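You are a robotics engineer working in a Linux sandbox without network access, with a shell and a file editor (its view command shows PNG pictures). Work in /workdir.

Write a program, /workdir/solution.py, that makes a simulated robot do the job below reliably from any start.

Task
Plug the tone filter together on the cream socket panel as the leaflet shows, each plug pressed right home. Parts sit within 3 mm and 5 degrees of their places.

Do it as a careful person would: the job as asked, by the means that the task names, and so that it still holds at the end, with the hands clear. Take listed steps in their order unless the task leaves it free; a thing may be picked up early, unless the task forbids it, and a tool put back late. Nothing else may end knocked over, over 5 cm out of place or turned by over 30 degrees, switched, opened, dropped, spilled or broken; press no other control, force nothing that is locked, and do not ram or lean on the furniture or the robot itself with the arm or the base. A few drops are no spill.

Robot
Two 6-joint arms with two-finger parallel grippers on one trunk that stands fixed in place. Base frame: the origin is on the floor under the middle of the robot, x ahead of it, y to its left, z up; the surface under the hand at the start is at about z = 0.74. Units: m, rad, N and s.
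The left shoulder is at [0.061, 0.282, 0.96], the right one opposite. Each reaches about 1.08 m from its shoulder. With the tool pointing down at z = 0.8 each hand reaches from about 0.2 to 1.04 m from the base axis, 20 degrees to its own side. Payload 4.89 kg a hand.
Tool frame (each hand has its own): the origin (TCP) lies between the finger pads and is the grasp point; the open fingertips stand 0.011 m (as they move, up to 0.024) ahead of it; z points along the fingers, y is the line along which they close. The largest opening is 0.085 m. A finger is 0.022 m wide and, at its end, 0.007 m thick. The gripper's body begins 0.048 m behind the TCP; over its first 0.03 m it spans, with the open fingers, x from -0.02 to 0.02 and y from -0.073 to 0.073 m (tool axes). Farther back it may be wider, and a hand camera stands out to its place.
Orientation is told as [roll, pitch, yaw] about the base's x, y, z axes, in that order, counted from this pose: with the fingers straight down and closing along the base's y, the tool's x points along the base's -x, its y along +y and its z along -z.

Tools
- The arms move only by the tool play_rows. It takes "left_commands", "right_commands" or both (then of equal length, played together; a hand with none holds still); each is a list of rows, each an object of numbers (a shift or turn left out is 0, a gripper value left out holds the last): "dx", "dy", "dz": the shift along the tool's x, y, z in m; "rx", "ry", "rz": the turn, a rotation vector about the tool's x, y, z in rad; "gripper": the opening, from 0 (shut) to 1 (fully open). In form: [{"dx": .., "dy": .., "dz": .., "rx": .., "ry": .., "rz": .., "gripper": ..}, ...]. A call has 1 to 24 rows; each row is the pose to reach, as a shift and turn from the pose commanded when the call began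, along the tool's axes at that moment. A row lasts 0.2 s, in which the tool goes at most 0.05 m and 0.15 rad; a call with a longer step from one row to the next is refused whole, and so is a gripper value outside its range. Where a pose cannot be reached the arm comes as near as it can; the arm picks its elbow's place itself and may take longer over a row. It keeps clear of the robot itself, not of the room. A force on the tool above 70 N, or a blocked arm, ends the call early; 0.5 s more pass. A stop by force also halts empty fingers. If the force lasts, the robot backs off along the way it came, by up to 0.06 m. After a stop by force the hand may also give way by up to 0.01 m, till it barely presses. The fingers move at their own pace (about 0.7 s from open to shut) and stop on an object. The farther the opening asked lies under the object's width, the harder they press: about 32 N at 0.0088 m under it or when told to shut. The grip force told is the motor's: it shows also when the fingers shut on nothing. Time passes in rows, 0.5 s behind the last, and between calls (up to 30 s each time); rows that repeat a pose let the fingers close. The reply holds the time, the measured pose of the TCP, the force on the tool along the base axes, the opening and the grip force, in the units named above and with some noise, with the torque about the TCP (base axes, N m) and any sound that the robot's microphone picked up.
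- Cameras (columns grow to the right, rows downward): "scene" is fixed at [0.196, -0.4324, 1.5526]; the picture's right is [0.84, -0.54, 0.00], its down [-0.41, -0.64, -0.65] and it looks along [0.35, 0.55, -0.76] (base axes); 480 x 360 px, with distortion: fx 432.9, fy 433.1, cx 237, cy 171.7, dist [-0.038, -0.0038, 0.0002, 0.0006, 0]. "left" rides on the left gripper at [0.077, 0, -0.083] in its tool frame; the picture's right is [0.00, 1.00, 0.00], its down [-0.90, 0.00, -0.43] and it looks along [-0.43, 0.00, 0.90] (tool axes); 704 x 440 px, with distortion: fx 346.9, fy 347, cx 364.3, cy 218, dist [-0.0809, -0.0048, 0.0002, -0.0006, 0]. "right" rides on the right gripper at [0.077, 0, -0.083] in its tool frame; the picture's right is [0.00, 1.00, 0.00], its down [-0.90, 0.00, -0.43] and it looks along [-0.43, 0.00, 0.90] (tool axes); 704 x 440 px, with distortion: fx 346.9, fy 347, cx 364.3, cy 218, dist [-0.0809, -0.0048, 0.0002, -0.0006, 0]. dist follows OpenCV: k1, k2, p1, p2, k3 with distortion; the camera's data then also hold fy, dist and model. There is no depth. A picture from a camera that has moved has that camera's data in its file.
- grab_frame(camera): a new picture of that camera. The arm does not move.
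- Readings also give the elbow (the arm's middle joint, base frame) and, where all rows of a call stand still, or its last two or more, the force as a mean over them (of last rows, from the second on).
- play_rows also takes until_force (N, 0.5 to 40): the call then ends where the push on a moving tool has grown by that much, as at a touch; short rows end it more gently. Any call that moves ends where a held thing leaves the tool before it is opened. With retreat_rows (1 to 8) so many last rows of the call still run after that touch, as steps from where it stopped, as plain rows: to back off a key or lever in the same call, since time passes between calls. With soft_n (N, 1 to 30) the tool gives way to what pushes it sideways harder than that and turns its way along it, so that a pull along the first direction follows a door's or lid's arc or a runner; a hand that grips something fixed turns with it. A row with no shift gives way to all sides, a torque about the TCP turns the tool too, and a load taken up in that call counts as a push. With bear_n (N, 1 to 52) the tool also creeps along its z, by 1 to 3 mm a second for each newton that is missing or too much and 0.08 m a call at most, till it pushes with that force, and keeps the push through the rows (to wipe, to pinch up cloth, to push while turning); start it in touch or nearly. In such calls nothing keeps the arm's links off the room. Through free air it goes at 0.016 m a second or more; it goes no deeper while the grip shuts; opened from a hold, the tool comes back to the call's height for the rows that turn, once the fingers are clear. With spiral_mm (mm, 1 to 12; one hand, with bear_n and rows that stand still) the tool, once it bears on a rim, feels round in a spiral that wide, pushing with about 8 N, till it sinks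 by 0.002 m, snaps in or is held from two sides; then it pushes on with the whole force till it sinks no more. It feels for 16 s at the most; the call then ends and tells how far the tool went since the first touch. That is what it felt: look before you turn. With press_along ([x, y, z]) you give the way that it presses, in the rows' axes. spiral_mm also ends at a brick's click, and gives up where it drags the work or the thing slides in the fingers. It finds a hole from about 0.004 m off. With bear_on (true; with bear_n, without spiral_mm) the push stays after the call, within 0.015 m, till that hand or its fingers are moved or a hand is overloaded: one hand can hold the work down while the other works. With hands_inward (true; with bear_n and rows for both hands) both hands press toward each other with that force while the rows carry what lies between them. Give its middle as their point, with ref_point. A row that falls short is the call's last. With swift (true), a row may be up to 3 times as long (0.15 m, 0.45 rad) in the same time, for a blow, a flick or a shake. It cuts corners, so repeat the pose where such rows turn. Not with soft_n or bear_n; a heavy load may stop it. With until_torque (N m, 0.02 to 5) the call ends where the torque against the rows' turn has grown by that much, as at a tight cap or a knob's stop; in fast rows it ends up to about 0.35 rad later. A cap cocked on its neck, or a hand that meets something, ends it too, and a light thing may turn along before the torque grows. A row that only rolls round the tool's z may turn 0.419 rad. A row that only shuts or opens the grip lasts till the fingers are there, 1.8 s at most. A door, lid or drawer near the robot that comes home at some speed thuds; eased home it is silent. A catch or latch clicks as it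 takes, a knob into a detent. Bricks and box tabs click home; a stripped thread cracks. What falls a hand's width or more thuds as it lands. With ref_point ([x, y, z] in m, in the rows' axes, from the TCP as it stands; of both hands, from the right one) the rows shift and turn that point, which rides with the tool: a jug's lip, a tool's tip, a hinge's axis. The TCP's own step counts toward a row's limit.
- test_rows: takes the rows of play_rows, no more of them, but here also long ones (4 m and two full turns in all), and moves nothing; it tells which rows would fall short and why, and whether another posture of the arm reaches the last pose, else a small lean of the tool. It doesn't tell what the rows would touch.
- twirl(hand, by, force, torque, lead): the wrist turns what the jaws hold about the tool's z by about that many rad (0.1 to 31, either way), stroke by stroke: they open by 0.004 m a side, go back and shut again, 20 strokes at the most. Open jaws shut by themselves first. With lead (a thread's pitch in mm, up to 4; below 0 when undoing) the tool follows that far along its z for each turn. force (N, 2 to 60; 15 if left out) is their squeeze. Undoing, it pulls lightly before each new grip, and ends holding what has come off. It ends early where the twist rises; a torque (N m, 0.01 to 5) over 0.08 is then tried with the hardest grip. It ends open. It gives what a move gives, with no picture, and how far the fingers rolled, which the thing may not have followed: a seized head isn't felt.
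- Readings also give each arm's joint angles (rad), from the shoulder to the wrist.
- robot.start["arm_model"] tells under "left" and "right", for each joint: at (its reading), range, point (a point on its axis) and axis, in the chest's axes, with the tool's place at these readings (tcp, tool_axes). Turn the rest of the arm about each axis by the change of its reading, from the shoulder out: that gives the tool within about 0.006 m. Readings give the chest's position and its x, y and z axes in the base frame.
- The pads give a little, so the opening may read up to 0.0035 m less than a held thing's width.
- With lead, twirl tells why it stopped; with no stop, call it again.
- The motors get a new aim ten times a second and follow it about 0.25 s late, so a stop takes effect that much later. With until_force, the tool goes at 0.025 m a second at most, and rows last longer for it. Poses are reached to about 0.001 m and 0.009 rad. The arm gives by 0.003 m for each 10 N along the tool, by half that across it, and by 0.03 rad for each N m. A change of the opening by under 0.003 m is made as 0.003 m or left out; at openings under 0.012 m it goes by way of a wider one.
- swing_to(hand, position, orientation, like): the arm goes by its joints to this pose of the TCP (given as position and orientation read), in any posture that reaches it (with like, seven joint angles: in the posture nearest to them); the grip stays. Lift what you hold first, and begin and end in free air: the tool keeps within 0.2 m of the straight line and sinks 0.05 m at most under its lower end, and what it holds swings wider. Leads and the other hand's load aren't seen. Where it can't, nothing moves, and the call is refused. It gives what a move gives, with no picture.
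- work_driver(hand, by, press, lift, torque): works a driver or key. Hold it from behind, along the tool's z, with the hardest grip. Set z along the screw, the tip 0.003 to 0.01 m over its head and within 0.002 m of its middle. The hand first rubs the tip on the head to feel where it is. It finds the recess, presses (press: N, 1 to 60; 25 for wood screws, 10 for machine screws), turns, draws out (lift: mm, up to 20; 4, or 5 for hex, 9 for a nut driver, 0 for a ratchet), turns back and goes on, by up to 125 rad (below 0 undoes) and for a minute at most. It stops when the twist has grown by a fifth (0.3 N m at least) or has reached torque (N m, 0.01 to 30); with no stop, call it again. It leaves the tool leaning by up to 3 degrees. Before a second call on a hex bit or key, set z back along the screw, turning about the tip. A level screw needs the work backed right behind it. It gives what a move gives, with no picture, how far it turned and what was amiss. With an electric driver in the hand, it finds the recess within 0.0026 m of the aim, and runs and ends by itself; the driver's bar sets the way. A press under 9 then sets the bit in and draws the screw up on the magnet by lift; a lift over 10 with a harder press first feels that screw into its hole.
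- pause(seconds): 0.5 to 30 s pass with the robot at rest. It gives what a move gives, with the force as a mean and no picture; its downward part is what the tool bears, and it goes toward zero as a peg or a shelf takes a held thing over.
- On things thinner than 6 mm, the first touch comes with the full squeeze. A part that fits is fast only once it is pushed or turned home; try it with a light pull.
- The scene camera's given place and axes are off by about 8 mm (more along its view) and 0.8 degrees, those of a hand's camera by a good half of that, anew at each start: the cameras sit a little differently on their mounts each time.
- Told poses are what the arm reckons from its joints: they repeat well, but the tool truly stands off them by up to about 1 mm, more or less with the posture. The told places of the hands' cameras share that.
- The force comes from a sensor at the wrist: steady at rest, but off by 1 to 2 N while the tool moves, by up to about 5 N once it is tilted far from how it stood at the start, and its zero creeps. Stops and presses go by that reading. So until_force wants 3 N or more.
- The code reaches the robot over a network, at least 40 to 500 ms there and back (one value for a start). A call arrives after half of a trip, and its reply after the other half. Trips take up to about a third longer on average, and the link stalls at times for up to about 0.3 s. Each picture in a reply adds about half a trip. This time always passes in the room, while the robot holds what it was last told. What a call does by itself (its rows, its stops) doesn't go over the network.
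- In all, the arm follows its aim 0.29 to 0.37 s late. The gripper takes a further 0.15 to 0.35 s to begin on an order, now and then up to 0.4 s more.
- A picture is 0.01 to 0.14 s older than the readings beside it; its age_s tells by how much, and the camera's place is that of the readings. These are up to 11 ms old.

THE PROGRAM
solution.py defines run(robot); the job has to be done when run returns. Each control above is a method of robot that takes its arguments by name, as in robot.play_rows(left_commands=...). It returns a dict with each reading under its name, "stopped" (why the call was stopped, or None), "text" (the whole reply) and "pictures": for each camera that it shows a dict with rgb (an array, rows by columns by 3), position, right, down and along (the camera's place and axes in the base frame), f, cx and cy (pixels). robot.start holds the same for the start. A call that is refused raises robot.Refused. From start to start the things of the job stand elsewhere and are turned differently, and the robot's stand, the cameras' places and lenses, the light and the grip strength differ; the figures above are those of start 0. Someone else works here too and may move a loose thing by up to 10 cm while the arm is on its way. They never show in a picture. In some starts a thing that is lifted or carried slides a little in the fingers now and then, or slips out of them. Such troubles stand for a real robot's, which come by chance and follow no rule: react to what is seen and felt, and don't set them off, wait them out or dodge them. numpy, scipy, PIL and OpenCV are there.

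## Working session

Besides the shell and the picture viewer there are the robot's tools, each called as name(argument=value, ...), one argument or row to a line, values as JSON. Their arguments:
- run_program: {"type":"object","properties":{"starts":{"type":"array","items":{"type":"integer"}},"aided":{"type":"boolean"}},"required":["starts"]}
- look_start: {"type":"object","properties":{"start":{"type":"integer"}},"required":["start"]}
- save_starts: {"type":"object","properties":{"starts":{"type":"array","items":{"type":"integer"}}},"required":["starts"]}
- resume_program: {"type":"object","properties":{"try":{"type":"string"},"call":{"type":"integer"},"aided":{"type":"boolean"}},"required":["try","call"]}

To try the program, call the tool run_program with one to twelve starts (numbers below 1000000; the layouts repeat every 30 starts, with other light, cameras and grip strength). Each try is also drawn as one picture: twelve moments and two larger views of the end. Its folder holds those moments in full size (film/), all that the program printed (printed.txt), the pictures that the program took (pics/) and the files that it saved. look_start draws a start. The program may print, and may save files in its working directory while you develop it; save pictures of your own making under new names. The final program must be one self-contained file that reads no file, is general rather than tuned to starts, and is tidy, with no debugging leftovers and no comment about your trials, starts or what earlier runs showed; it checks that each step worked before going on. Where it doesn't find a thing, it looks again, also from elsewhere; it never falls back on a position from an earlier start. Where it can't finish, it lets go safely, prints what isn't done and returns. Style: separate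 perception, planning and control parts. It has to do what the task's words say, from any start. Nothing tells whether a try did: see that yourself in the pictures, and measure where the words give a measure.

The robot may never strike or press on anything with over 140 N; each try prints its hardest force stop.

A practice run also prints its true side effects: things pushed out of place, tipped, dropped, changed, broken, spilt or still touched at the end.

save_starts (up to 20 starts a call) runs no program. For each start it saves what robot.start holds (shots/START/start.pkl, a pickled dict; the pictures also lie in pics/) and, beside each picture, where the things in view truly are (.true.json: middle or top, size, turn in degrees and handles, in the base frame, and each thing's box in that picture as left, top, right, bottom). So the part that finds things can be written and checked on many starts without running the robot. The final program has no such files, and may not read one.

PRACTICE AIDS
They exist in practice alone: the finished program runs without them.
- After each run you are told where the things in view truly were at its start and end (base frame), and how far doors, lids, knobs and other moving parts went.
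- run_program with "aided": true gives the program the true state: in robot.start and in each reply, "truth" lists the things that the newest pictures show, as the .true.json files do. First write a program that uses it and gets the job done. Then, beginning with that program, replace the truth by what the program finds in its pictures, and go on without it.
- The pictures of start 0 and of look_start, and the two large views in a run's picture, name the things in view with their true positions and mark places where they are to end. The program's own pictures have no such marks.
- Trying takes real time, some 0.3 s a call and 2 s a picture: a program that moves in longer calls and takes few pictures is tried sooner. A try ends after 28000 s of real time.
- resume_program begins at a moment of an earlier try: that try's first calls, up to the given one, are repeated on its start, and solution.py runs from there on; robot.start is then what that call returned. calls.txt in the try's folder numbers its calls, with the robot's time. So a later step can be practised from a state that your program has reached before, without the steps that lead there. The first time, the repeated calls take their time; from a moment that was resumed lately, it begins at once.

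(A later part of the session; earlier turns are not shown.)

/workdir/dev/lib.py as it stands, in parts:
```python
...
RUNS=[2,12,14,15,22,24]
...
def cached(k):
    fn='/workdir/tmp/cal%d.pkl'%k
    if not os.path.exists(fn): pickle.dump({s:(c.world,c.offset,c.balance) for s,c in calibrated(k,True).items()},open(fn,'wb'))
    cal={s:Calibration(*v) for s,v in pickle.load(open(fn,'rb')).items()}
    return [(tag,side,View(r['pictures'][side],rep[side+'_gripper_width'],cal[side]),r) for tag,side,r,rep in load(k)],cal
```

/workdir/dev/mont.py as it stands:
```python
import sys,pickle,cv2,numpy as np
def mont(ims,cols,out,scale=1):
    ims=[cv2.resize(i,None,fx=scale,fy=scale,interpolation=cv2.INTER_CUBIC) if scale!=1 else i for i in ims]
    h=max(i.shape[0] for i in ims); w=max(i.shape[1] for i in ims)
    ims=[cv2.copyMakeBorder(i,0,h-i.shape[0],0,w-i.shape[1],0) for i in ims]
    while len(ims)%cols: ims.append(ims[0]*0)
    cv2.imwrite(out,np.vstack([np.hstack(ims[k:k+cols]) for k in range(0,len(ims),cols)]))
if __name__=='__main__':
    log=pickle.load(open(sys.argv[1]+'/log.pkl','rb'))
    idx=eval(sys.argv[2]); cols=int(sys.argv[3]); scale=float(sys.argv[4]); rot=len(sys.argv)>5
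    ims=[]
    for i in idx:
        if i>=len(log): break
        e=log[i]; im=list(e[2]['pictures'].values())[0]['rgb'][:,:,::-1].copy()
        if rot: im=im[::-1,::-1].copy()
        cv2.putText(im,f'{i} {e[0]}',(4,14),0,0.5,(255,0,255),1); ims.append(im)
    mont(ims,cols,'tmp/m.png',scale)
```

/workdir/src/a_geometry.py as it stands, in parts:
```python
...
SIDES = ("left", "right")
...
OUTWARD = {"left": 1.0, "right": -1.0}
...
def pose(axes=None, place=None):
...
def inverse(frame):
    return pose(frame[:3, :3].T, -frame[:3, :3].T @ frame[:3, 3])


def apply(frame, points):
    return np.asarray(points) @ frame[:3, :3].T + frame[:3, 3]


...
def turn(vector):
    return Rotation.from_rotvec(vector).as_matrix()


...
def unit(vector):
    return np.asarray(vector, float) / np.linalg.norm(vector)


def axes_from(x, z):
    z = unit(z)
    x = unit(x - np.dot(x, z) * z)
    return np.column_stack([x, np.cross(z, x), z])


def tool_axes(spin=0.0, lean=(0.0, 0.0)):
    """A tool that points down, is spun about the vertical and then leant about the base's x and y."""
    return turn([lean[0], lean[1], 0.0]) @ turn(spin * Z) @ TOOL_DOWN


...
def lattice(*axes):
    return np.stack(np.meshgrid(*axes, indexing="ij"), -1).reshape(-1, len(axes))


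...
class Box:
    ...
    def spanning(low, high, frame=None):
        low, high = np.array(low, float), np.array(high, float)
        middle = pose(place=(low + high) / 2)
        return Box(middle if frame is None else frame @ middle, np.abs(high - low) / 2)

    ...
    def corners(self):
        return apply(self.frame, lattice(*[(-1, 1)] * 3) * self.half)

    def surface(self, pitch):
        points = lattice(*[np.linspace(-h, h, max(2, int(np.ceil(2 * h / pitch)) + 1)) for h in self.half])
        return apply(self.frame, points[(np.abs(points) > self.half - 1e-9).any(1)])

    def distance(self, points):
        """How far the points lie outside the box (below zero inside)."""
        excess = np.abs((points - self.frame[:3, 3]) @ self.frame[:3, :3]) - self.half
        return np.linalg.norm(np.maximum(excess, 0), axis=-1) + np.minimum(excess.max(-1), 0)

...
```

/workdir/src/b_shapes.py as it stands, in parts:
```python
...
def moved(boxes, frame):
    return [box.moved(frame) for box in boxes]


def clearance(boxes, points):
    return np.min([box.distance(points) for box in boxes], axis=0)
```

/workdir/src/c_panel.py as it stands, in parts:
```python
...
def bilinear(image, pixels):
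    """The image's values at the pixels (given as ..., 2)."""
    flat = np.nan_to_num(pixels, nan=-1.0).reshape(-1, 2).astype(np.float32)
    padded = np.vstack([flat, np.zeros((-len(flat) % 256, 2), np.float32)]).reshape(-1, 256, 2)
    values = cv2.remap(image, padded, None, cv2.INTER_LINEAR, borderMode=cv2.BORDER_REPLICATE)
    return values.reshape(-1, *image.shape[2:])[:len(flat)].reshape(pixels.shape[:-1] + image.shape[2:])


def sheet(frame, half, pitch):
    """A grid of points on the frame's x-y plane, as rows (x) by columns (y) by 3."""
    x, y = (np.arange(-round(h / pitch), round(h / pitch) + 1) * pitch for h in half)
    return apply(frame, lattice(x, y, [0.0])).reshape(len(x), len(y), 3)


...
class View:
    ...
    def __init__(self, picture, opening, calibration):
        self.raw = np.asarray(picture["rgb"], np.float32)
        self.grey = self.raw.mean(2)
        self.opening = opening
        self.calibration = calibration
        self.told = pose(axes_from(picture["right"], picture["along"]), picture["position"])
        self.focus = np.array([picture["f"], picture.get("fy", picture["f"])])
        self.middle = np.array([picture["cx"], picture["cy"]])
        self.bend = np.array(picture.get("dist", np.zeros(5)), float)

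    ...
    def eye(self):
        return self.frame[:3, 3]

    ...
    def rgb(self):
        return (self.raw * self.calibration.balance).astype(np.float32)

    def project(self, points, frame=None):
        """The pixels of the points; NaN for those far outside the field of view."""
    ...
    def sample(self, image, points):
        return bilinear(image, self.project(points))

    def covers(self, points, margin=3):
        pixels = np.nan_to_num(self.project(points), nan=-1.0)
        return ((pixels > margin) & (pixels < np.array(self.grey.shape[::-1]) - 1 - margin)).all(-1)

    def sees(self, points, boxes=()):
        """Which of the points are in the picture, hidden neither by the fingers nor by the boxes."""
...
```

```bash
cd /workdir; cat > src/d_plugs.py <<'E'

# ======================================================================================================
# Perception: plugs
# ======================================================================================================

# Least and greatest hue in degrees, and least saturation.
TINTS = {"red": (-25, 15, 0.25), "yellow": (39.5, 64, 0.48), "green": (105, 172, 0.22), "blue": (215.5, 250, 0.25)}
HALF_TURN = pose(turn(np.pi * X))
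RESTING = [tool_axes(), axes_from(X, Y), axes_from(Z, X)]  # standing, lying flat, lying on a narrow side
EDGE_AXES = np.repeat(np.arange(3), 20)
EDGE_POINTS = np.vstack([np.roll(lattice(np.linspace(-0.75, 0.75, 5), (-1, 1), (-1, 1)), axis, 1) for axis in range(3)])


@dataclass(eq=False)
class Plug:
    colour: str
    frame: np.ndarray
    fit: float = 1.0

    @property
    def place(self):
        return self.frame[:3, 3]

    @property
    def boxes(self):
        return moved(PLUG_BOXES, self.frame)


def hue_saturation_value(rgb):
    hsv = cv2.cvtColor(rgb.reshape(1, -1, 3).astype(np.float32), cv2.COLOR_RGB2HSV).reshape(rgb.shape)
    return (hsv[..., 0] + 60) % 360 - 60, hsv[..., 1], hsv[..., 2]


def tinted(rgb, colour, typical_value):
    """Which of the values have a plug's colour."""
    hue, saturation, value = hue_saturation_value(rgb)
    if colour == "black":
        return (value < 0.48 * typical_value) & (saturation < 0.3)
    low, high, least = TINTS[colour]
    return (hue > low) & (hue < high) & (saturation > least) & (value > 0.15 * typical_value)


def outline_distance(view, colour):
    """For each pixel, how many pixels it lies outside the nearest patch of that colour (below zero inside)."""
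    if colour not in view.outlines:
        smooth = cv2.GaussianBlur(view.rgb, (0, 0), 0.8)
        mask = tinted(smooth, colour, np.median(smooth.max(2))).astype(np.uint8)
        mask = cv2.morphologyEx(mask, cv2.MORPH_OPEN, np.ones((3, 3)))
        mask = cv2.morphologyEx(mask, cv2.MORPH_CLOSE, cv2.getStructuringElement(cv2.MORPH_ELLIPSE, (7, 7)))
        holes, count = ndimage.label(1 - mask)
        mask[(np.bincount(holes.ravel(), minlength=count + 1) < 500)[holes]] = 1
        outside, inside = (cv2.distanceTransform(part, cv2.DIST_L2, 5) for part in (1 - mask, mask))
        view.outlines[colour] = cv2.GaussianBlur(np.where(mask, 0.5 - inside, np.minimum(outside, 99) - 0.5), (0, 0), 0.8)
    return view.outlines[colour]


def silhouette(frame, eye):
    """Points on those edges of a plug's body that form its outline as seen from the eye."""
    facing = EDGE_POINTS * apply(inverse(frame), eye) > BODY
    facing[np.arange(len(facing)), EDGE_AXES] = False
    return apply(frame, EDGE_POINTS[facing.sum(1) == 1] * BODY)


def seen_outline(view, frame, boxes):
    points = silhouette(frame, view.eye)
    return points[view.sees(points + 0.003 * unit(view.eye - frame[:3, 3]), boxes)]


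def fit_body(views, colour, frame, boxes):
    """Move a plug's body from the given pose till its outline follows the colour patches in all views."""
    probes = np.vstack([np.zeros(3), np.eye(3) * 0.0004])
    damping = np.diag([1e5] * 3 + [30.0] * 3)
    for tolerance in (6, 4, 3, 2, 1.5, 1.2):
        marks = [apply(inverse(frame), seen_outline(view, frame, boxes)) for view in views]
        for _ in range(3):
            normal, pull = damping.copy(), np.zeros(6)
            for view, local in zip(views, marks):
                points = apply(frame, local)
                values = view.sample(outline_distance(view, colour), points[:, None] + probes)
                slope = (values[:, 1:] - values[:, :1]) / 0.0004
                rows = np.hstack([slope, np.cross(points - frame[:3, 3], slope)])
                weights = 1 / (1 + (values[:, 0] / tolerance) ** 2) ** 2
                normal += rows.T @ (rows * weights[:, None])
                pull -= rows.T @ (weights * values[:, 0])
            step = np.linalg.solve(normal, pull)
            frame = pose(turn(step[3:]) @ frame[:3, :3], frame[:3, 3] + step[:3])
    return frame


def outline_fit(views, colour, frame, boxes):
    """How well, from 0 to 1, the outline of a body at this pose follows the colour patches."""
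    outlines = [(view, seen_outline(view, frame, boxes)) for view in views]
    gaps = np.concatenate([view.sample(outline_distance(view, colour), points) for view, points in outlines])
    return np.sum(1 / (1 + (gaps / 1.5) ** 2)) / max(len(gaps), 25)


def pin_evidence(views, frame, boxes):
    """How plainly two thin rods show where the pins of a plug at this pose would be."""
    offsets = np.arange(-11, 12) * 0.0005
    contrasts = [[], []]
    for view, (which, x) in itertools.product(views, enumerate((-PIN_OFFSET, PIN_OFFSET))):
        spine = apply(frame, [[x, 0, z] for z in np.arange(0.016, 0.0275, 0.0015)])
        across = unit(np.cross(frame[:3, 2], view.eye - spine[0]))
        spine = spine[view.sees(spine, [*boxes, Box(frame, BODY + 0.001)])]
        if len(spine) >= 3:
            strip = np.median(view.sample(view.rgb, spine[:, None] + offsets[:, None] * across), axis=0)
            ridge = np.minimum(np.linalg.norm(strip[6:-6] - strip[:-12], axis=1),
                               np.linalg.norm(strip[6:-6] - strip[12:], axis=1))
            contrasts[which].append(ridge.max() / np.linalg.norm(np.median(strip, axis=0) + 20))
    return np.sqrt(np.prod([np.mean(values) if values else 0.1 for values in contrasts]))


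def standing_in(frame, holders):
    """The index of the slot or seat in which a plug at this pose stands, if any."""
    for index, holder in enumerate(holders):
        local = inverse(holder) @ frame
        if np.hypot(*local[:2, 3]) < 0.006 and -0.02 < local[2, 3] < 0.006 and min(abs(local[0, 0]), abs(local[2, 2])) > 0.94:
            return index
    return None


def with_pins(views, frame, scene):
    """A body's outline does not tell which end has the pins: choose by where they fit and by where they show."""
    options = [frame, frame @ HALF_TURN]
    if standing_in(frame, [scene.panel @ holder for holder in SLOTS + SEATS]) is not None:
        return min(options, key=lambda option: option[2, 2])

    def merit(option):
        tips = apply(option, [[x, 0, PIN_TIP - 0.002] for x in (-PIN_OFFSET, PIN_OFFSET)])
        buried = max(0.0, -clearance(scene.kit, tips).min() - 0.002)
        return pin_evidence(views, option, scene.fixed) - 50 * buried

    return max(options, key=merit)


def ground_height(boxes, points):
    """The height of the kit or the table under the points."""
    tops = [np.where(box.distance(points * [1, 1, 0] + (TABLE_TOP - 0.05) * Z) < 0, box.corners()[:, 2].max(), TABLE_TOP)
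            for box in boxes]
    return np.max(tops, axis=0)


def colour_peaks(views, scene, low, high):
    """Places within a level rectangle where all views that see them agree on a plug's colour."""
    pitch = 0.005
    points = sheet(pose(place=[*np.add(low, high) / 2, 0.0]), np.subtract(high, low) / 2, pitch)
    points[..., 2] = ground_height(scene.kit, points) + 0.011
    seen = np.array([view.sees(points, scene.fixed) for view in views])
    pixels = [view.project(points) for view in views]
    for colour in COLOURS:
        depth = [np.clip(-bilinear(outline_distance(view, colour), where), -2, 10) for view, where in zip(views, pixels)]
        votes = ndimage.gaussian_filter((seen * np.array(depth)).sum(0) / np.maximum(seen.sum(0), 1.5), 0.8)
        peaks = np.argwhere((votes == ndimage.maximum_filter(votes, 5)) & (votes > 2))
        for peak in sorted(map(tuple, peaks), key=lambda peak: -votes[peak])[:12]:
            yield colour, points[peak]


def fit_plug(views, colour, place, scene, others):
    """The plug of this colour that best explains the patches near a place."""
    boxes = scene.fixed + [Box(other.frame, BODY) for other in others if np.linalg.norm(other.place - place) < 0.1]
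    views = [view for view in views if view.sees(place[None], scene.fixed)[0]]
    views = sorted(views, key=lambda view: np.linalg.norm(view.eye - place))[:4]
    best = Plug(colour, pose(place=place), 0.0)
    for axes in RESTING:
        middle = place + (np.abs(axes[2]) @ BODY - 0.011) * Z
        starts = [pose(turn(yaw * Z) @ axes, middle) for yaw in np.radians(np.arange(0, 180, 15))]
        starts.sort(key=lambda start: sum(
            np.abs(view.sample(outline_distance(view, colour), silhouette(start, view.eye))).mean() for view in views))
        for start in starts[:3:2]:
            frame = fit_body(views, colour, start, boxes)
            fit = outline_fit(views, colour, frame, boxes)
            if fit > best.fit:
                best = Plug(colour, frame, fit)
    best.frame = with_pins(views, best.frame, scene)
    return best


def find_plugs(views, scene, low, high, known=()):
    """All plugs within a level rectangle, apart from the known ones."""
    found = []
    for colour, place in colour_peaks(views, scene, low, high):
        others = [*known, *found]
        if all(plug.colour != colour or Box(plug.frame, BODY).distance(place) > 0.006 for plug in others):
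            plug = fit_plug(views, colour, place, scene, others)
            gap = clearance(scene.kit, apply(plug.frame, PLUG_CORNERS)).min()
            if plug.fit > 0.45 and gap < 0.02 and all(np.linalg.norm(plug.place - other.place) > 0.012 for other in others):
                found.append(plug)
    return found

E
python3 - <<'E'
s=open('/workdir/src/c_panel.py').read()
s=s.replace("        self.opening = opening\n","        self.outlines = {}\n        self.opening = opening\n")
s=s.replace('''    flat = np.nan_to_num(pixels, nan=-1.0).reshape(-1, 2).astype(np.float32)
    padded = np.vstack([flat, np.zeros((-len(flat) % 256, 2), np.float32)])''','''    flat = np.nan_to_num(pixels, nan=-1.0).reshape(-1, 2).astype(np.float32)
    padded = np.vstack([flat, np.zeros((256 - len(flat) % 256, 2), np.float32)])''')
open('/workdir/src/c_panel.py','w').write(s)
E
cat >> dev/lib.py <<'E'
class Sc:
    def __init__(s): s.panel=pose(); s.kit=KIT_BOXES; s.fixed=KIT_BOXES+[Box.spanning([0,-0.21,0],[0.02,0.21,0.3],pose(turn(0.45*Y),[0.19,0,TABLE_TOP]))]
def truth_plugs(r,W):
    return [(t['name'].split()[0],apply(inverse(W),t['centre']),t['yaw'],t['tilt']) for t in r['truth'] if 'plug' in t['name'] and 'board' not in t['name']]
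def compare(p,T):
    c=apply(p.frame,[0,0,0.008]); same=[t for t in T if t[0]==p.colour]
    if not same: return 'FALSE %s %s fit %.2f'%(p.colour,(c*1000).round(),p.fit)
    t=min(same,key=lambda t:np.linalg.norm(t[1]-c)); d=(c-t[1])*1000
    if np.linalg.norm(d)>25: return 'FALSE %s %s fit %.2f'%(p.colour,(c*1000).round(),p.fit)
    z=p.frame[:3,2]; tilt=np.degrees(np.arccos(-z[2])); yaw=np.degrees(np.arctan2(z[1],z[0]))-90
    return '%s %-6s at %s d %s fit %.2f tilt %.0f/%d dyaw %.0f roll %.0f'%('BAD' if np.linalg.norm(d)>3 else '   ',p.colour,(t[1]*1000).round(),d.round(1),p.fit,tilt,t[3],(yaw-t[2]+180)%360-180 if 0<t[3]<180 else 0,np.degrees(np.arcsin(abs(p.frame[2,0]))))
def draw_plug(im,v,frame,col=(255,0,255)):
    for b in moved(PLUG_BOXES,frame):
        c=v.project(b.corners())
        if not np.isfinite(c).all(): continue
        for i in range(8):
            for j in (1,2,4):
                if i&j==0: cv2.line(im,tuple((c[i]*16).astype(int)),tuple((c[i|j]*16).astype(int)),col,1,cv2.LINE_AA,4)
E
cat > tmp/t4.py <<'E'
exec(open('dev/lib.py').read())
for k in RUNS:
    V,cal=cached(k); sc=Sc()
    for s in SIDES:
        vs=[(v,r) for tag,sd,v,r in V if tag=='survey' and sd==s]
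        T={tuple(t[1].round(3)):t for v,r in vs for t in truth_plugs(r,cal[s].world)}; T=[t for t in T.values() if t[1][1]*OUTWARD[s]>0 and abs(t[1][1])>0.09]
        t=time.time(); P=find_plugs([v for v,r in vs],sc,(-0.25,min(0,0.45*OUTWARD[s])),(0.25,max(0,0.45*OUTWARD[s])))
        print(k,s,len(P),len(T),round(time.time()-t,1))
        for p in P:
            c=compare(p,T)
            if not c.startswith('   ') or '/0 ' not in c or p.fit<0.7: print(c)
E
python3 tmp/t4.py
```

```text
2 left 6 6 1.9
BAD red    at [-116.  302.  -36.] d [ 5.5 12.5  6. ] fit 0.86 tilt 151/90 dyaw -175 roll 2
BAD yellow at [ 64. 285. -34.] d [ 4.1 12.8  1. ] fit 0.86 tilt 146/95 dyaw -166 roll 9
    green  at [125. 217. -32.] d [1.3 0.8 1.2] fit 0.90 tilt 92/90 dyaw 0 roll 22
    blue   at [  6. 285. -31.] d [ 1.5  2.3 -1.2] fit 0.83 tilt 98/90 dyaw 1 roll 0
BAD black  at [ -1. 171.  -9.] d [ 0.9  8.4 12.1] fit 0.51 tilt 80/0 dyaw 0 roll 80
2 right 5 6 3.5
FALSE yellow [-129. -407.  -43.] fit 0.48
FALSE yellow [ -85. -390.  -47.] fit 0.55
    green  at [-152. -244.  -34.] d [0.5 0.8 0.2] fit 0.83 tilt 91/90 dyaw 2 roll 37
BAD blue   at [   0. -234.   -7.] d [ 0.4 -6.4  3.3] fit 0.74 tilt 100/0 dyaw 0 roll 80
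12 left 6 6 2.0
BAD red    at [-123.  241.  -31.] d [ -1.7 -11.5   4.9] fit 0.85 tilt 147/90 dyaw 169 roll 7
BAD yellow at [ 53. 282. -34.] d [-0.1  5.5  0.7] fit 0.88 tilt 150/95 dyaw -14 roll 8
BAD yellow at [-62. 171.  -9.] d [-1.1  2.2  2.5] fit 0.82 tilt 5/0 dyaw 0 roll 3
BAD green  at [ 62. 170.  -9.] d [1.  8.9 7.2] fit 0.80 tilt 101/0 dyaw 0 roll 76
BAD blue   at [  0. 233.  -9.] d [-0.6  8.5  6. ] fit 0.81 tilt 104/0 dyaw 0 roll 76
BAD black  at [  0. 171.  -9.] d [ 1.1  7.8 10.4] fit 0.48 tilt 79/0 dyaw 0 roll 79
12 right 6 6 3.7
    red    at [-161. -130.  -35.] d [-0.1  1.3 -2.4] fit 0.91 tilt 93/90 dyaw -2 roll 57
FALSE yellow [-119. -404.  -36.] fit 0.57
FALSE yellow [ -88. -389.  -37.] fit 0.47
    green  at [-162. -229.  -35.] d [0.5 0.8 1.6] fit 0.85 tilt 90/90 dyaw 1 roll 1
    blue   at [  -7. -288.  -31.] d [1.1 0.3 0.9] fit 0.83 tilt 94/90 dyaw -2 roll 23
BAD black  at [  -1. -173.   -8.] d [ 0.9 11.6  0.2] fit 0.58 tilt 96/0 dyaw 0 roll 84
14 left 5 6 1.9
    red    at [-148.  233.  -35.] d [-0.6 -0.4  0.7] fit 0.82 tilt 87/90 dyaw -1 roll 4
BAD yellow at [-61. 173.  -8.] d [-2.5 -0.8  2. ] fit 0.74 tilt 8/0 dyaw 0 roll 2
BAD green  at [ 63. 173.  -8.] d [ 1.4 -8.6  5.6] fit 0.76 tilt 102/0 dyaw 0 roll 74
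    blue   at [-22. 295. -35.] d [-1.5 -0.5 -0.2] fit 0.77 tilt 87/90 dyaw 0 roll 7
14 right 5 6 3.0
BAD red    at [-143. -111.  -35.] d [-1.6  0.9  2.8] fit 0.83 tilt 102/90 dyaw -1 roll 6
FALSE yellow [-119. -408.  -42.] fit 0.48
FALSE yellow [ -92. -398.  -41.] fit 0.47
    green  at [-142. -280.  -35.] d [-1.3  0.3  1.1] fit 0.88 tilt 97/90 dyaw -0 roll 2
BAD blue   at [ -34. -379.  -35.] d [-1.4 -2.  -2.9] fit 0.75 tilt 83/90 dyaw 178 roll 17
15 left 5 6 1.9
BAD red    at [-60. 234.  -8.] d [-3.   0.5  0.4] fit 0.70 tilt 7/0 dyaw 0 roll 1
BAD yellow at [-60. 172.  -8.] d [-3.5  0.5  2.2] fit 0.68 tilt 9/0 dyaw 0 roll 1
BAD green  at [153. 171. -35.] d [-4.2  0.5  4.6] fit 0.81 tilt 163/90 dyaw 27 roll 9
    blue   at [-10. 299. -35.] d [-1.1  0.8  0. ] fit 0.80 tilt 80/90 dyaw -1 roll 9
15 right 5 6 4.2
    red    at [-134. -131.  -34.] d [ 0.8 -0.7  1.6] fit 0.85 tilt 99/90 dyaw -1 roll 7
FALSE yellow [ -87. -390.  -36.] fit 0.46
FALSE yellow [ -74. -391.  -32.] fit 0.46
    green  at [ -94. -298.  -21.] d [ 0.2 -1.3 -0.5] fit 0.84 tilt 176/180 dyaw 0 roll 4
    blue   at [ -22. -301.  -34.] d [0.3 0.5 1.4] fit 0.85 tilt 93/90 dyaw 0 roll 4
22 left 6 6 1.8
    red    at [-91. 288. -33.] d [-0.1 -0.3  1.2] fit 0.86 tilt 93/94 dyaw 3 roll 3
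    green  at [124. 206. -30.] d [0.2 0.1 1.1] fit 0.87 tilt 90/90 dyaw -1 roll 25
    blue   at [-25. 301. -35.] d [-0.5 -0.5  2.7] fit 0.87 tilt 96/90 dyaw 1 roll 8
BAD black  at [  0. 172.  -8.] d [ 1.6  7.3 10.5] fit 0.51 tilt 79/0 dyaw 0 roll 76
22 right 6 6 3.7
BAD red    at [-137. -143.  -35.] d [ 3.2 -0.6 -1.3] fit 0.85 tilt 79/90 dyaw 0 roll 41
FALSE yellow [-105. -406.  -38.] fit 0.47
FALSE yellow [ -85. -389.  -37.] fit 0.49
    green  at [ -95. -288.  -31.] d [ 0.6 -1.4 -1.5] fit 0.92 tilt 91/90 dyaw -3 roll 14
BAD black  at [  -0. -173.   -8.] d [ 0.9  0.7 -3.9] fit 0.51 tilt 3/0 dyaw 0 roll 0
24 left 6 6 2.2
    red    at [-51. 297. -36.] d [-1.8 -0.5  1. ] fit 0.81 tilt 81/90 dyaw 1 roll 8
BAD yellow at [-61. 172.  -9.] d [-2.5  0.3  2.1] fit 0.77 tilt 7/0 dyaw 0 roll 0
    green  at [130. 109. -36.] d [-1.2  0.2  1.7] fit 0.90 tilt 92/90 dyaw -0 roll 5
BAD blue   at [ 19. 298. -36.] d [-0.9  0.7  3. ] fit 0.84 tilt 96/90 dyaw 0 roll 4
BAD black  at [  1. 172.  -9.] d [-1.4 -1.7 -3.7] fit 0.56 tilt 6/0 dyaw 0 roll 4
24 right 5 6 3.6
BAD red    at [-124. -151.  -30.] d [-2.3 -3.6  2.2] fit 0.81 tilt 164/90 dyaw 21 roll 5
FALSE yellow [-125. -398.  -35.] fit 0.47
BAD green  at [-150. -285.  -35.] d [11.8  4.4  1.9] fit 0.88 tilt 144/90 dyaw -174 roll 5
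    blue   at [  12. -305.  -35.] d [ 0.2 -0.3 -0.7] fit 0.82 tilt 80/90 dyaw 1 roll 1
BAD black  at [  -2. -172.   -8.] d [ 0.4 -6.2  6.6] fit 0.53 tilt 81/0 dyaw 0 roll 81
```

```bash
cd /workdir; cat > tmp/t5.py <<'E'
exec(open('dev/lib.py').read())
k=int(sys.argv[1]); V,cal=cached(k); ims=[]
for i in eval(sys.argv[2]):
    tag,s,v,r=V[i]
    for t in truth_plugs(r,cal[s].world):
        if t[1][1]*OUTWARD[s]<0: continue
        p=v.project(t[1])
        if not v.covers(t[1],30): continue
        x,y=p.astype(int); sl=np.s_[y-30:y+30,x-30:x+30]
        im=cv2.resize(np.clip(v.rgb[:,:,::-1],0,255).astype(np.uint8)[sl],None,fx=4,fy=4,interpolation=cv2.INTER_CUBIC)
        d=cv2.resize(outline_distance(v,t[0])[sl],None,fx=4,fy=4,interpolation=cv2.INTER_LINEAR)
        im[np.abs(d)<0.13]=(255,0,255)
        if t[3]==0:
            F=pose(tool_axes(np.pi/2),t[1]+[0,0,0.008])
            for q in v.project(silhouette(F,v.eye)): cv2.circle(im,tuple(((q-[x-30,y-30]+0.5)*4-0.5).round().astype(int)),1,(255,255,255),-1)
        ims.append(im[::-1,::-1].copy())
mont(ims[:24],6,'tmp/m.png')
E
python3 tmp/t5.py 12 "[7,8,9,10]"
```

```text
(no output)
```

View /workdir/tmp/m.png

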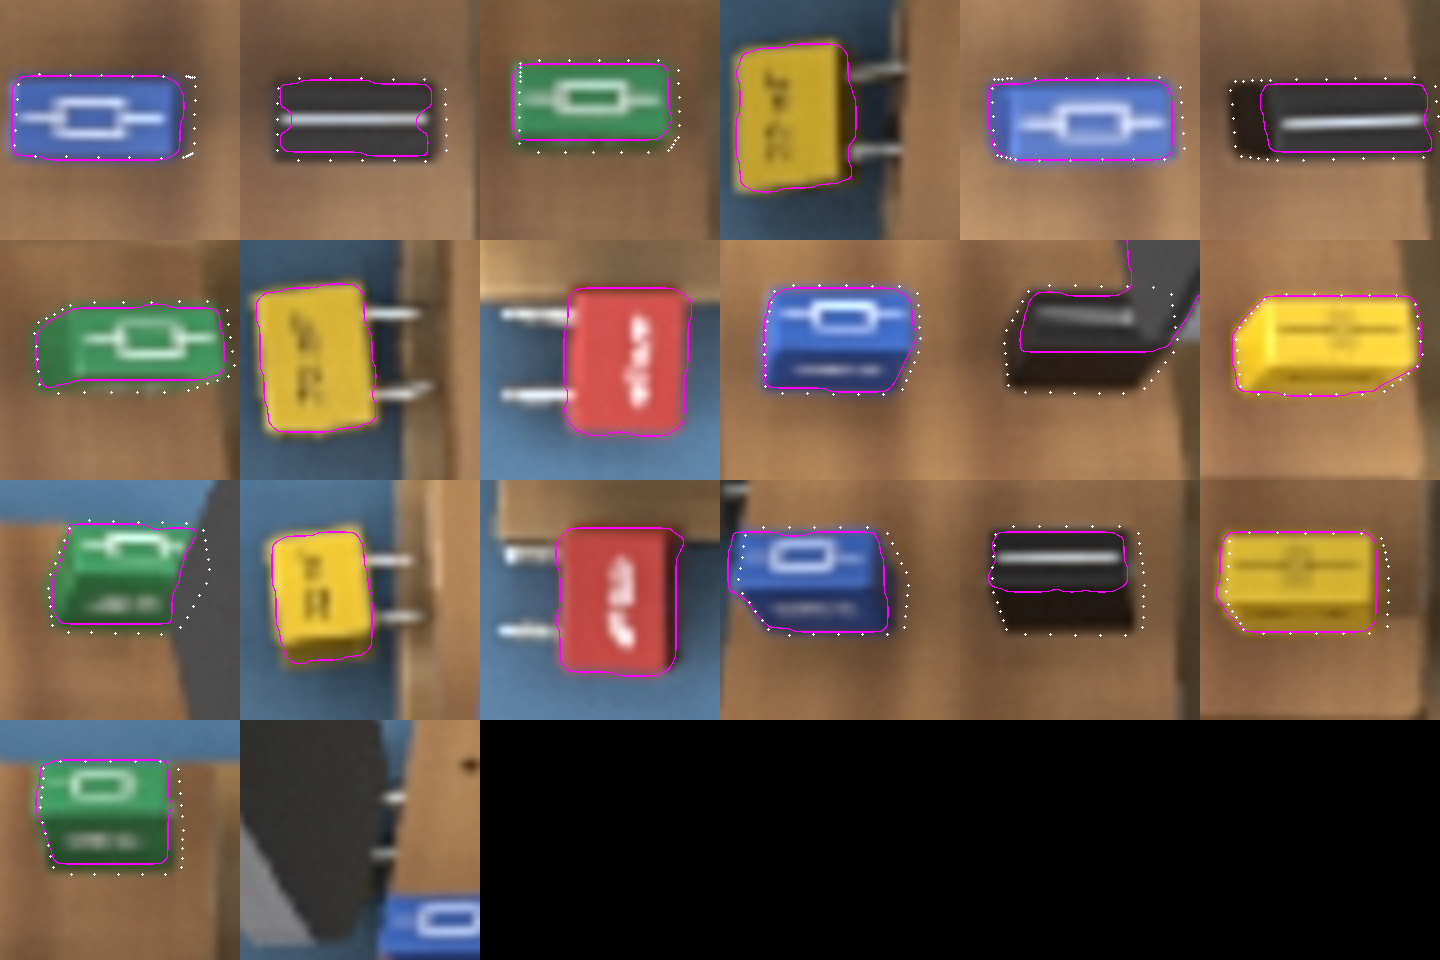

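```bash
cd /workdir; python3 - <<'E'
s=open('src/d_plugs.py').read()
s=s.replace("return (value < 0.48 * typical_value) & (saturation < 0.3)","return value < np.where(saturation < 0.3, 0.48, 0.27) * typical_value")
s=s.replace("view.outlines[colour] = cv2.GaussianBlur(np.where(mask, 0.5 - inside, np.minimum(outside, 99) - 0.5), (0, 0), 0.8)",
"distance = np.where(mask, 0.5 - inside, np.minimum(outside, 99) - 0.5)\n        view.outlines[colour] = cv2.GaussianBlur(distance, (0, 0), 0.8) - MASK_SHRINKAGE")
s=s.replace("HALF_TURN = ","MASK_SHRINKAGE = 0.7\nHALF_TURN = ",1)
s=s.replace('"green": (105, 172, 0.22)','"green": (90, 172, 0.22)')
s=s.replace('''def fit_body(views, colour, frame, boxes):''','''def fit_body(views, colour, frame, boxes, turning=True):''').replace("[30.0] * 3)","[30.0 if turning else 1e9] * 3)")
a=s.index("    best = Plug(colour, pose(place=place), 0.0)"); b=s.index("def find_plugs")
s=s[:a]+'''    options = []
    for holder in SLOTS + SEATS:
        start = scene.panel @ holder
        if np.linalg.norm(start[:3, 3] - place) < 0.018:
            frame = fit_body(views, colour, start, boxes, turning=False)
            if standing_in(frame, [start]) is not None:
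                options.append((frame, 0.1))
    for axes in RESTING:
        middle = place + (np.abs(axes[2]) @ BODY - 0.011) * Z
        starts = [pose(turn(yaw * Z) @ axes, middle) for yaw in np.radians(np.arange(0, 180, 15))]
        starts.sort(key=lambda start: sum(
            np.abs(view.sample(outline_distance(view, colour), silhouette(start, view.eye))).mean() for view in views))
        for start in starts[:3:2]:
            frame = fit_body(views, colour, start, boxes)
            gap = clearance(scene.kit, Box(frame, BODY).surface(0.004)).min()
            options.append((frame, -20 * max(0.0, abs(gap) - 0.0015) - 0.5 * (1 - np.abs(frame[2, :3]).max())))
    fits = [outline_fit(views, colour, frame, boxes) + bonus for frame, bonus in options]
    return Plug(colour, with_pins(views, options[np.argmax(fits)][0], scene), max(fits))


'''+s[b:]
s=s.replace('''            gap = clearance(scene.kit, apply(plug.frame, PLUG_CORNERS)).min()
            if plug.fit > 0.45 and gap < 0.02 and all(''','''            if plug.fit > 0.45 and all(''')
open('src/d_plugs.py','w').write(s)
s=open('dev/lib.py').read()
s=s.replace("'BAD' if np.linalg.norm(d)>3","'BAD' if np.linalg.norm(d)>4 or abs(tilt-t[3])>15")
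open('dev/lib.py','w').write(s)
E
cat > tmp/t6.py <<'E'
exec(open('dev/lib.py').read())
for k in RUNS:
    V,cal=cached(k); sc=Sc()
    tags=sorted({tag for tag,*_ in V if tag.startswith('close')})
    for tg in tags:
        vs=[(v,r,sd) for tag,sd,v,r in V if tag==tg]; s=vs[0][2]
        T={tuple(t[1].round(3)):t for v,r,_ in vs for t in truth_plugs(r,cal[s].world)}; T=list(T.values())
        c=apply(inverse(cal[s].world),[float(x) for x in tg.split()[2:]]+[0.75])
        t=time.time(); P=find_plugs([v for v,r,_ in vs],sc,c[:2]-0.025,c[:2]+0.025)
        for p in P: print(k,compare(p,T),'pins %.2f %.2f'%tuple(pin_evidence([v for v,*_ in vs],f,sc.fixed) for f in (p.frame,p.frame@HALF_TURN)))
        if not P: print(k,tg,'NONE')
E
python3 tmp/t4.py | grep -v "^    "; python3 tmp/t6.py
```

```text
2 left 6 6 2.0
BAD red    at [-116.  302.  -36.] d [1.3 0.8 5. ] fit 0.88 tilt 100/90 dyaw 2 roll 7
BAD blue   at [  6. 285. -31.] d [1.7 1.9 0.8] fit 0.83 tilt 105/90 dyaw 4 roll 8
BAD black  at [ -1. 171.  -9.] d [ 0.9 -6.8 14.8] fit 0.70 tilt 100/0 dyaw 0 roll 80
2 right 4 6 3.8
12 left 6 6 2.1
BAD black  at [  0. 171.  -9.] d [ 0.5  9.  13.3] fit 0.66 tilt 81/0 dyaw 0 roll 81
12 right 5 6 3.6
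FALSE yellow [ -86. -398.  -34.] fit 0.46
14 left 7 6 2.2
BAD red    at [-148.  233.  -35.] d [-0.4 -0.7  5.1] fit 0.89 tilt 106/90 dyaw -0 roll 1
FALSE black [224. 459. -24.] fit 0.57
14 right 3 6 3.3
15 left 6 6 2.2
BAD black  at [  2. 172.  -8.] d [-0.8 -1.2  3.8] fit 0.52 tilt 0/0 dyaw 0 roll 0
15 right 3 6 3.4
22 left 6 6 1.9
BAD red    at [-91. 288. -33.] d [-0.6  0.1  4.5] fit 0.86 tilt 104/94 dyaw -0 roll 2
22 right 5 6 3.9
FALSE yellow [ -78. -401.  -30.] fit 0.46
24 left 6 6 2.1
24 right 4 6 3.2
2     blue   at [  6. 285. -31.] d [ 2.1  1.7 -0.5] fit 0.84 tilt 90/90 dyaw 2 roll 9 pins 1.24 0.05
2     green  at [-152. -244.  -34.] d [ 0.   0.  -0.6] fit 0.81 tilt 92/90 dyaw 1 roll 0 pins 0.57 0.03
2     green  at [125. 217. -32.] d [0.7 1.  1.6] fit 0.81 tilt 90/90 dyaw -0 roll 16 pins 1.27 0.03
2     red    at [-116.  302.  -36.] d [1.7 1.5 0.8] fit 0.92 tilt 88/90 dyaw 1 roll 2 pins 1.19 0.02
2     yellow at [  24. -301.  -34.] d [1.1 0.7 0.9] fit 0.74 tilt 97/90 dyaw 2 roll 5 pins 0.74 0.08
2     yellow at [ 64. 285. -34.] d [1.3 0.6 0.4] fit 0.78 tilt 92/95 dyaw 1 roll 3 pins 1.34 0.04
12     blue   at [  -7. -288.  -31.] d [ 0.8  0.3 -1.1] fit 0.78 tilt 85/90 dyaw -1 roll 4 pins 1.33 0.04
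12     green  at [-162. -229.  -35.] d [0.6 0.4 0.1] fit 0.89 tilt 89/90 dyaw 1 roll 2 pins 1.04 0.02
12     red    at [-161. -130.  -35.] d [0.2 0.5 0.2] fit 0.88 tilt 89/90 dyaw 0 roll 6 pins 0.83 0.03
12     red    at [-123.  241.  -31.] d [-1.4  1.8  2.5] fit 0.77 tilt 96/90 dyaw 1 roll 5 pins 0.75 0.11
12     yellow at [  34. -286.  -30.] d [ 0.9  0.4 -1.5] fit 0.76 tilt 83/90 dyaw -3 roll 10 pins 1.76 0.02
12     yellow at [ 53. 282. -34.] d [-0.1  1.2  1.6] fit 0.78 tilt 98/95 dyaw -1 roll 5 pins 1.24 0.03
14     blue   at [ -34. -379.  -35.] d [-0.4  0.5  1.6] fit 0.67 tilt 100/90 dyaw 179 roll 6 pins 0.37 0.04
14     blue   at [-22. 295. -35.] d [-1.2 -0.7  0.8] fit 0.79 tilt 90/90 dyaw -1 roll 2 pins 1.44 0.02
14     green  at [-142. -280.  -35.] d [-1.   0.8  1.3] fit 0.81 tilt 88/90 dyaw 0 roll 3 pins 0.64 0.03
14     red    at [-148.  233.  -35.] d [-0.4 -0.6  2.1] fit 0.81 tilt 99/90 dyaw -2 roll 4 pins 0.94 0.03
14     red    at [-143. -111.  -35.] d [-1.3  0.6  2.1] fit 0.82 tilt 95/90 dyaw 0 roll 1 pins 0.97 0.03
15     blue   at [ -22. -301.  -34.] d [0.6 0.6 0.5] fit 0.83 tilt 91/90 dyaw 2 roll 5 pins 0.57 0.08
15     blue   at [-10. 299. -35.] d [-1.4  0.5  1.8] fit 0.83 tilt 90/90 dyaw -1 roll 1 pins 0.92 0.01
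15     green  at [ -94. -298.  -21.] d [ 0.3 -0.9 -0.3] fit 0.82 tilt 177/180 dyaw 0 roll 2 pins 0.27 0.10
15     green  at [153. 171. -35.] d [-0.8  0.7  2. ] fit 0.84 tilt 94/90 dyaw 0 roll 4 pins 0.71 0.02
15     red    at [-134. -131.  -34.] d [ 0.4 -0.8  1. ] fit 0.83 tilt 96/90 dyaw -0 roll 3 pins 0.97 0.03
22     blue   at [-25. 301. -35.] d [-0.7 -0.4  3.1] fit 0.86 tilt 95/90 dyaw 1 roll 0 pins 1.13 0.07
22     green  at [ -95. -288.  -31.] d [0.5 0.3 0.5] fit 0.84 tilt 90/90 dyaw -1 roll 14 pins 0.82 0.02
22     green  at [124. 206. -30.] d [-0.1  0.3  0.8] fit 0.85 tilt 89/90 dyaw -0 roll 20 pins 1.63 0.05
22     red    at [-137. -143.  -35.] d [1.4 0.4 0.9] fit 0.83 tilt 89/90 dyaw 1 roll 7 pins 1.45 0.08
22     red    at [-91. 288. -33.] d [0.5 0.8 0. ] fit 0.84 tilt 95/94 dyaw -1 roll 2 pins 1.92 0.04
22     yellow at [  41. -291.  -35.] d [0.6 0.2 1.7] fit 0.78 tilt 89/90 dyaw -1 roll 7 pins 1.42 0.03
24     blue   at [  12. -305.  -35.] d [-0.2 -0.5  0.9] fit 0.82 tilt 87/90 dyaw -0 roll 2 pins 1.48 0.04
24     blue   at [ 19. 298. -36.] d [-0.   0.4  1.3] fit 0.78 tilt 92/90 dyaw 1 roll 4 pins 1.19 0.07
24     green  at [-150. -285.  -35.] d [0.4 0.1 0.8] fit 0.86 tilt 90/90 dyaw 1 roll 2 pins 1.49 0.03
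24     green  at [130. 109. -36.] d [-1.2 -0.1  1.4] fit 0.86 tilt 91/90 dyaw 0 roll 3 pins 1.52 0.03
24     red    at [-124. -151.  -30.] d [-0.6 -0.4  2.4] fit 0.83 tilt 99/90 dyaw 2 roll 16 pins 0.96 0.10
24     red    at [-51. 297. -36.] d [-1.  -0.4  1.2] fit 0.85 tilt 89/90 dyaw -0 roll 2 pins 0.88 0.02
```

```bash
cd /workdir; python3 - <<'E'
s=open('src/d_plugs.py').read()
a=s.index("def with_pins"); b=s.index("def ground_height")
s=s[:a]+'''def doubt(views, frame, scene):
    """How unlikely this pose is for a loose plug: it should rest on something, rather flat, and show its pins."""
    gap = clearance(scene.kit, Box(frame, BODY).surface(0.004)).min()
    tips = apply(frame, [[x, 0, PIN_TIP - 0.002] for x in (-PIN_OFFSET, PIN_OFFSET)])
    buried = -clearance(scene.kit, tips).min()
    return (20 * max(0.0, abs(gap) - 0.0015) + 50 * max(0.0, buried - 0.002) + 0.4 * (1 - np.abs(frame[2, :3]).max())
            + 0.3 * np.exp(-pin_evidence(views, frame, scene.fixed) / 0.25))


'''+s[b:]
a=s.index("    options = []\n"); b=s.index("def find_plugs")
s=s[:a]+'''    options = []
    for holder in SLOTS + SEATS:
        start = scene.panel @ holder
        if np.linalg.norm(start[:3, 3] - place) < 0.018:
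            frame = fit_body(views, colour, start, boxes, turning=False)
            if standing_in(frame, [start]) is not None:
                options.append(Plug(colour, frame, outline_fit(views, colour, frame, boxes) + 0.1))
    for axes in RESTING:
        middle = place + (np.abs(axes[2]) @ BODY - 0.011) * Z
        starts = [pose(turn(yaw * Z) @ axes, middle) for yaw in np.radians(np.arange(0, 180, 15))]
        starts.sort(key=lambda start: sum(
            np.abs(view.sample(outline_distance(view, colour), silhouette(start, view.eye))).mean() for view in views))
        for start in starts[:3:2]:
            frame = fit_body(views, colour, start, boxes)
            fit = outline_fit(views, colour, frame, boxes)
            options += [Plug(colour, way, fit - doubt(views, way, scene)) for way in (frame, frame @ HALF_TURN)]
    return max(options, key=lambda plug: plug.fit)


'''+s[b:]
a=s.index("        depth = [np.clip("); b=s.index("def fit_plug")
s=s[:a]+'''        inside = np.array([bilinear(outline_distance(view, colour), where) < 0 for view, where in zip(views, pixels)])
        votes = (seen & inside).sum(0) / np.maximum(seen.sum(0), 1.5)
        votes = ndimage.gaussian_filter(votes, 1.5) - ndimage.gaussian_filter(votes, 5)
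        peaks = np.argwhere((votes == ndimage.maximum_filter(votes, 5)) & (votes > 0.3))
        for peak in sorted(map(tuple, peaks), key=lambda peak: -votes[peak])[:10]:
            yield colour, points[peak]


'''+s[b:]
s=s.replace("np.subtract(high, low) / 2, pitch)","np.subtract(high, low) / 2 + 0.03, pitch)")
s=s.replace('''        peaks = np.argwhere((votes == ndimage.maximum_filter(votes, 5)) & (votes > 0.3))''','''        peaks = np.argwhere((votes == ndimage.maximum_filter(votes, 5)) & (votes > 0.3) & within)''')
s=s.replace('''    seen = np.array([view.sees(points, scene.fixed) for view in views])
''','''    within = ((points[..., :2] >= low) & (points[..., :2] <= high)).all(-1)
    seen = np.array([view.sees(points, scene.fixed) for view in views])
''')
open('src/d_plugs.py','w').write(s)
E
python3 tmp/t4.py | grep -v "^    "; python3 tmp/t6.py | grep -v "^[0-9]*     "
```

```text
2 left 6 6 2.4
BAD red    at [-116.  302.  -36.] d [1.3 0.8 5. ] fit 0.87 tilt 100/90 dyaw 2 roll 7
BAD blue   at [  6. 285. -31.] d [1.4 2.3 3.7] fit 0.87 tilt 103/90 dyaw -2 roll 12
2 right 6 6 3.6
12 left 6 6 2.4
12 right 6 6 3.3
14 left 6 6 2.5
BAD red    at [-148.  233.  -35.] d [-0.4 -0.7  5.1] fit 0.88 tilt 106/90 dyaw -0 roll 1
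14 right 5 6 3.4
15 left 6 6 2.7
BAD black  at [  2. 172.  -8.] d [-0.8 -1.2  3.8] fit 0.52 tilt 0/0 dyaw 0 roll 0
15 right 5 6 3.4
22 left 6 6 2.3
BAD red    at [-91. 288. -33.] d [-0.6  0.1  4.5] fit 0.87 tilt 104/94 dyaw -0 roll 2
22 right 6 6 3.1
24 left 6 6 3.1
24 right 6 6 3.4
```

```bash
cd /workdir; cat > tmp/t7.py <<'E'
exec(open('dev/lib.py').read())
ims=[]
for k in (14,15,2,22):
  V,cal=cached(k); sc=Sc()
  for s in SIDES if k==15 else ['right']:
    vs=[v for tag,sd,v,r in V if tag=='survey' and sd==s]
    lo,hi=(-0.25,min(0,0.45*OUTWARD[s])),(0.25,max(0,0.45*OUTWARD[s]))
    if k in (14,15): print(k,s,[(c,(p*1000).round().tolist(),round(fit_plug(vs,c,p,sc,[]).fit,2)) for c,p in colour_peaks(vs,sc,lo,hi) if c in('black','blue')])
    for v in vs:
        p=v.project(np.array([0,0.172*OUTWARD[s],0]))
        if not v.covers(np.array([0,0.172*OUTWARD[s],0]),30): continue
        x,y=p.astype(int); sl=np.s_[y-30:y+30,x-30:x+30]
        im=cv2.resize(np.clip(v.rgb[:,:,::-1],0,255).astype(np.uint8)[sl],None,fx=4,fy=4,interpolation=cv2.INTER_CUBIC)
        d=cv2.resize(outline_distance(v,'black')[sl],None,fx=4,fy=4,interpolation=cv2.INTER_LINEAR)
        im[np.abs(d)<0.13]=(255,0,255); cv2.putText(im,'%d med %d'%(k,np.median(v.rgb.max(2))),(2,12),0,0.45,(255,255,255)); ims.append(im)
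mont(ims,6,'tmp/m.png')
E
python3 tmp/t7.py
```

```text
14 right [('blue', [-45.0, -380.0, -32.0], np.float64(0.76)), ('black', [0.0, -175.0, -2.0], np.float32(0.39))]
15 left [('blue', [-5.0, 300.0, -32.0], np.float64(0.73)), ('black', [0.0, 175.0, -2.0], np.float32(0.52))]
15 right [('blue', [-30.0, -295.0, -32.0], np.float64(0.73)), ('black', [5.0, -170.0, -2.0], np.float32(0.32))]
```

View /workdir/tmp/m.png

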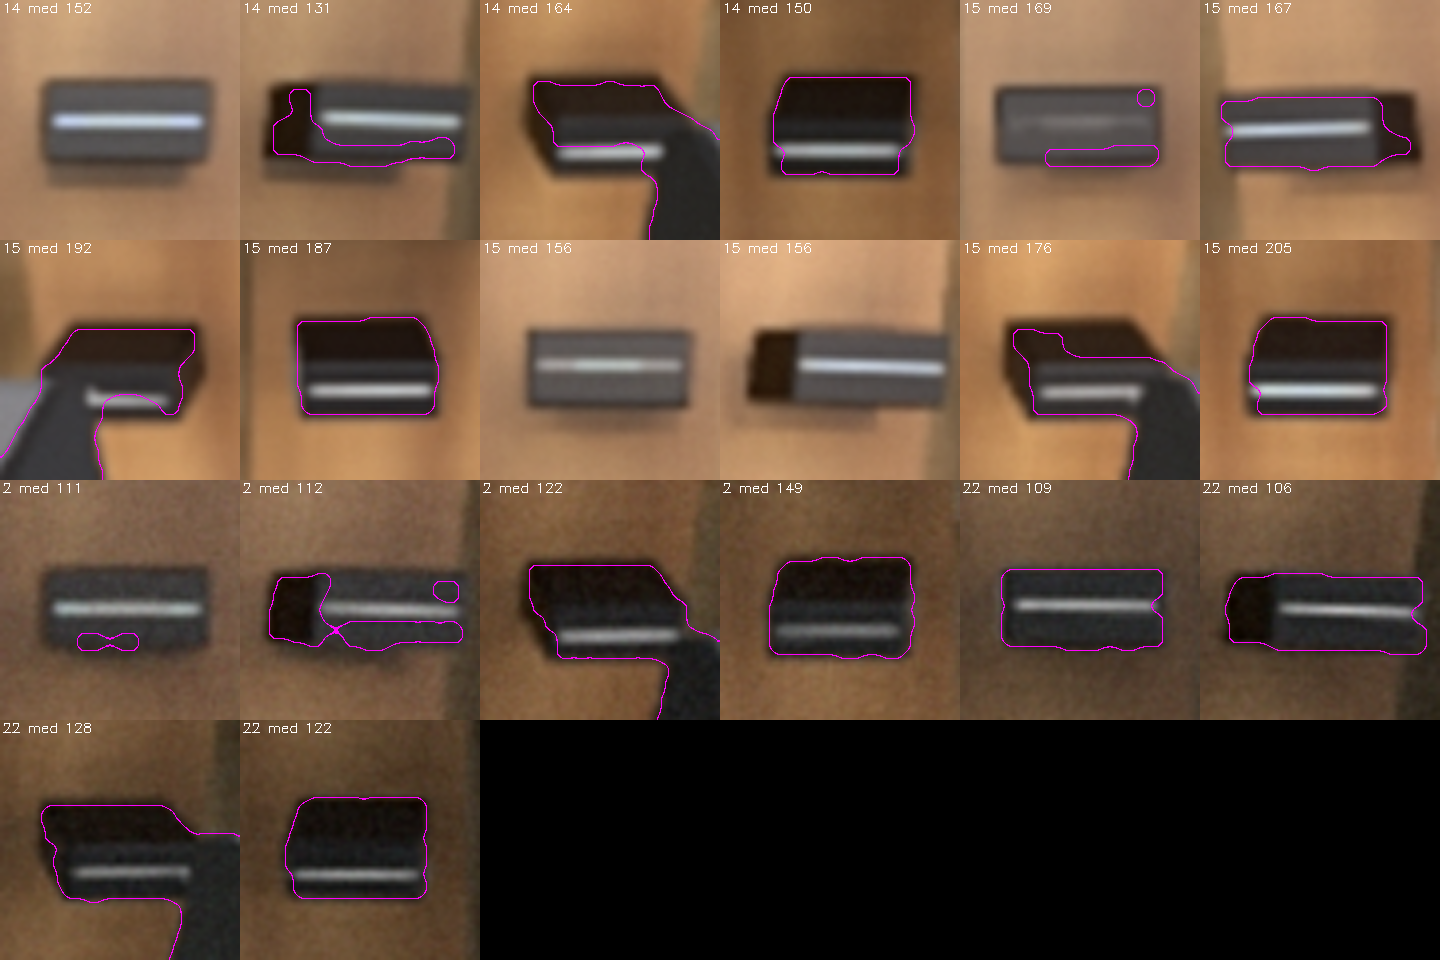

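```bash
cd /workdir; python3 - <<'E'
s=open('src/d_plugs.py').read()
s=s.replace("return value < np.where(saturation < 0.3, 0.48, 0.27) * typical_value","return value < np.where(saturation < 0.24, 0.64, 0.34) * typical_value")
s=s.replace('''        mask = tinted(smooth, colour, np.median(smooth.max(2))).astype(np.uint8)
''','''        value = np.clip(smooth.max(2), 0, 255).astype(np.uint8)
        mask = tinted(smooth, colour, np.maximum(cv2.medianBlur(value, 101), 0.8 * np.median(value))).astype(np.uint8)
''')
open('src/d_plugs.py','w').write(s)
E
python3 tmp/t7.py; python3 tmp/t4.py | grep -v "^     *[^b ]\|blue"; python3 tmp/t6.py | grep -v "^[0-9]*     "
```

```text
14 right [('blue', [-45.0, -380.0, -32.0], np.float64(0.76)), ('black', [0.0, -175.0, -2.0], np.float32(0.77)), ('black', [-60.0, -390.0, -32.0], np.float64(-0.2))]
15 left [('blue', [-5.0, 300.0, -32.0], np.float64(0.73)), ('black', [0.0, 170.0, -2.0], np.float32(0.77))]
15 right [('blue', [-30.0, -295.0, -32.0], np.float64(0.73)), ('black', [0.0, -170.0, -2.0], np.float32(0.78))]
2 left 6 6 2.5
BAD red    at [-116.  302.  -36.] d [1.3 0.8 5. ] fit 0.87 tilt 100/90 dyaw 2 roll 7
2 right 6 6 4.1
12 left 6 6 2.7
12 right 6 6 3.9
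14 left 6 6 2.9
BAD red    at [-148.  233.  -35.] d [-0.4 -0.7  5.1] fit 0.88 tilt 106/90 dyaw -0 roll 1
14 right 6 6 3.8
15 left 6 6 2.6
15 right 6 6 3.2
BAD black  at [  -0. -171.   -7.] d [ 0.6  0.6 -4.4] fit 0.78 tilt 0/0 dyaw 0 roll 0
22 left 6 6 2.4
BAD red    at [-91. 288. -33.] d [-0.6  0.1  4.5] fit 0.87 tilt 104/94 dyaw -0 roll 2
    black  at [  0. 172.  -8.] d [1.9 0.2 0.2] fit 0.65 tilt 0/0 dyaw 0 roll 0
22 right 6 6 3.6
24 left 6 6 2.6
24 right 6 6 3.5
```

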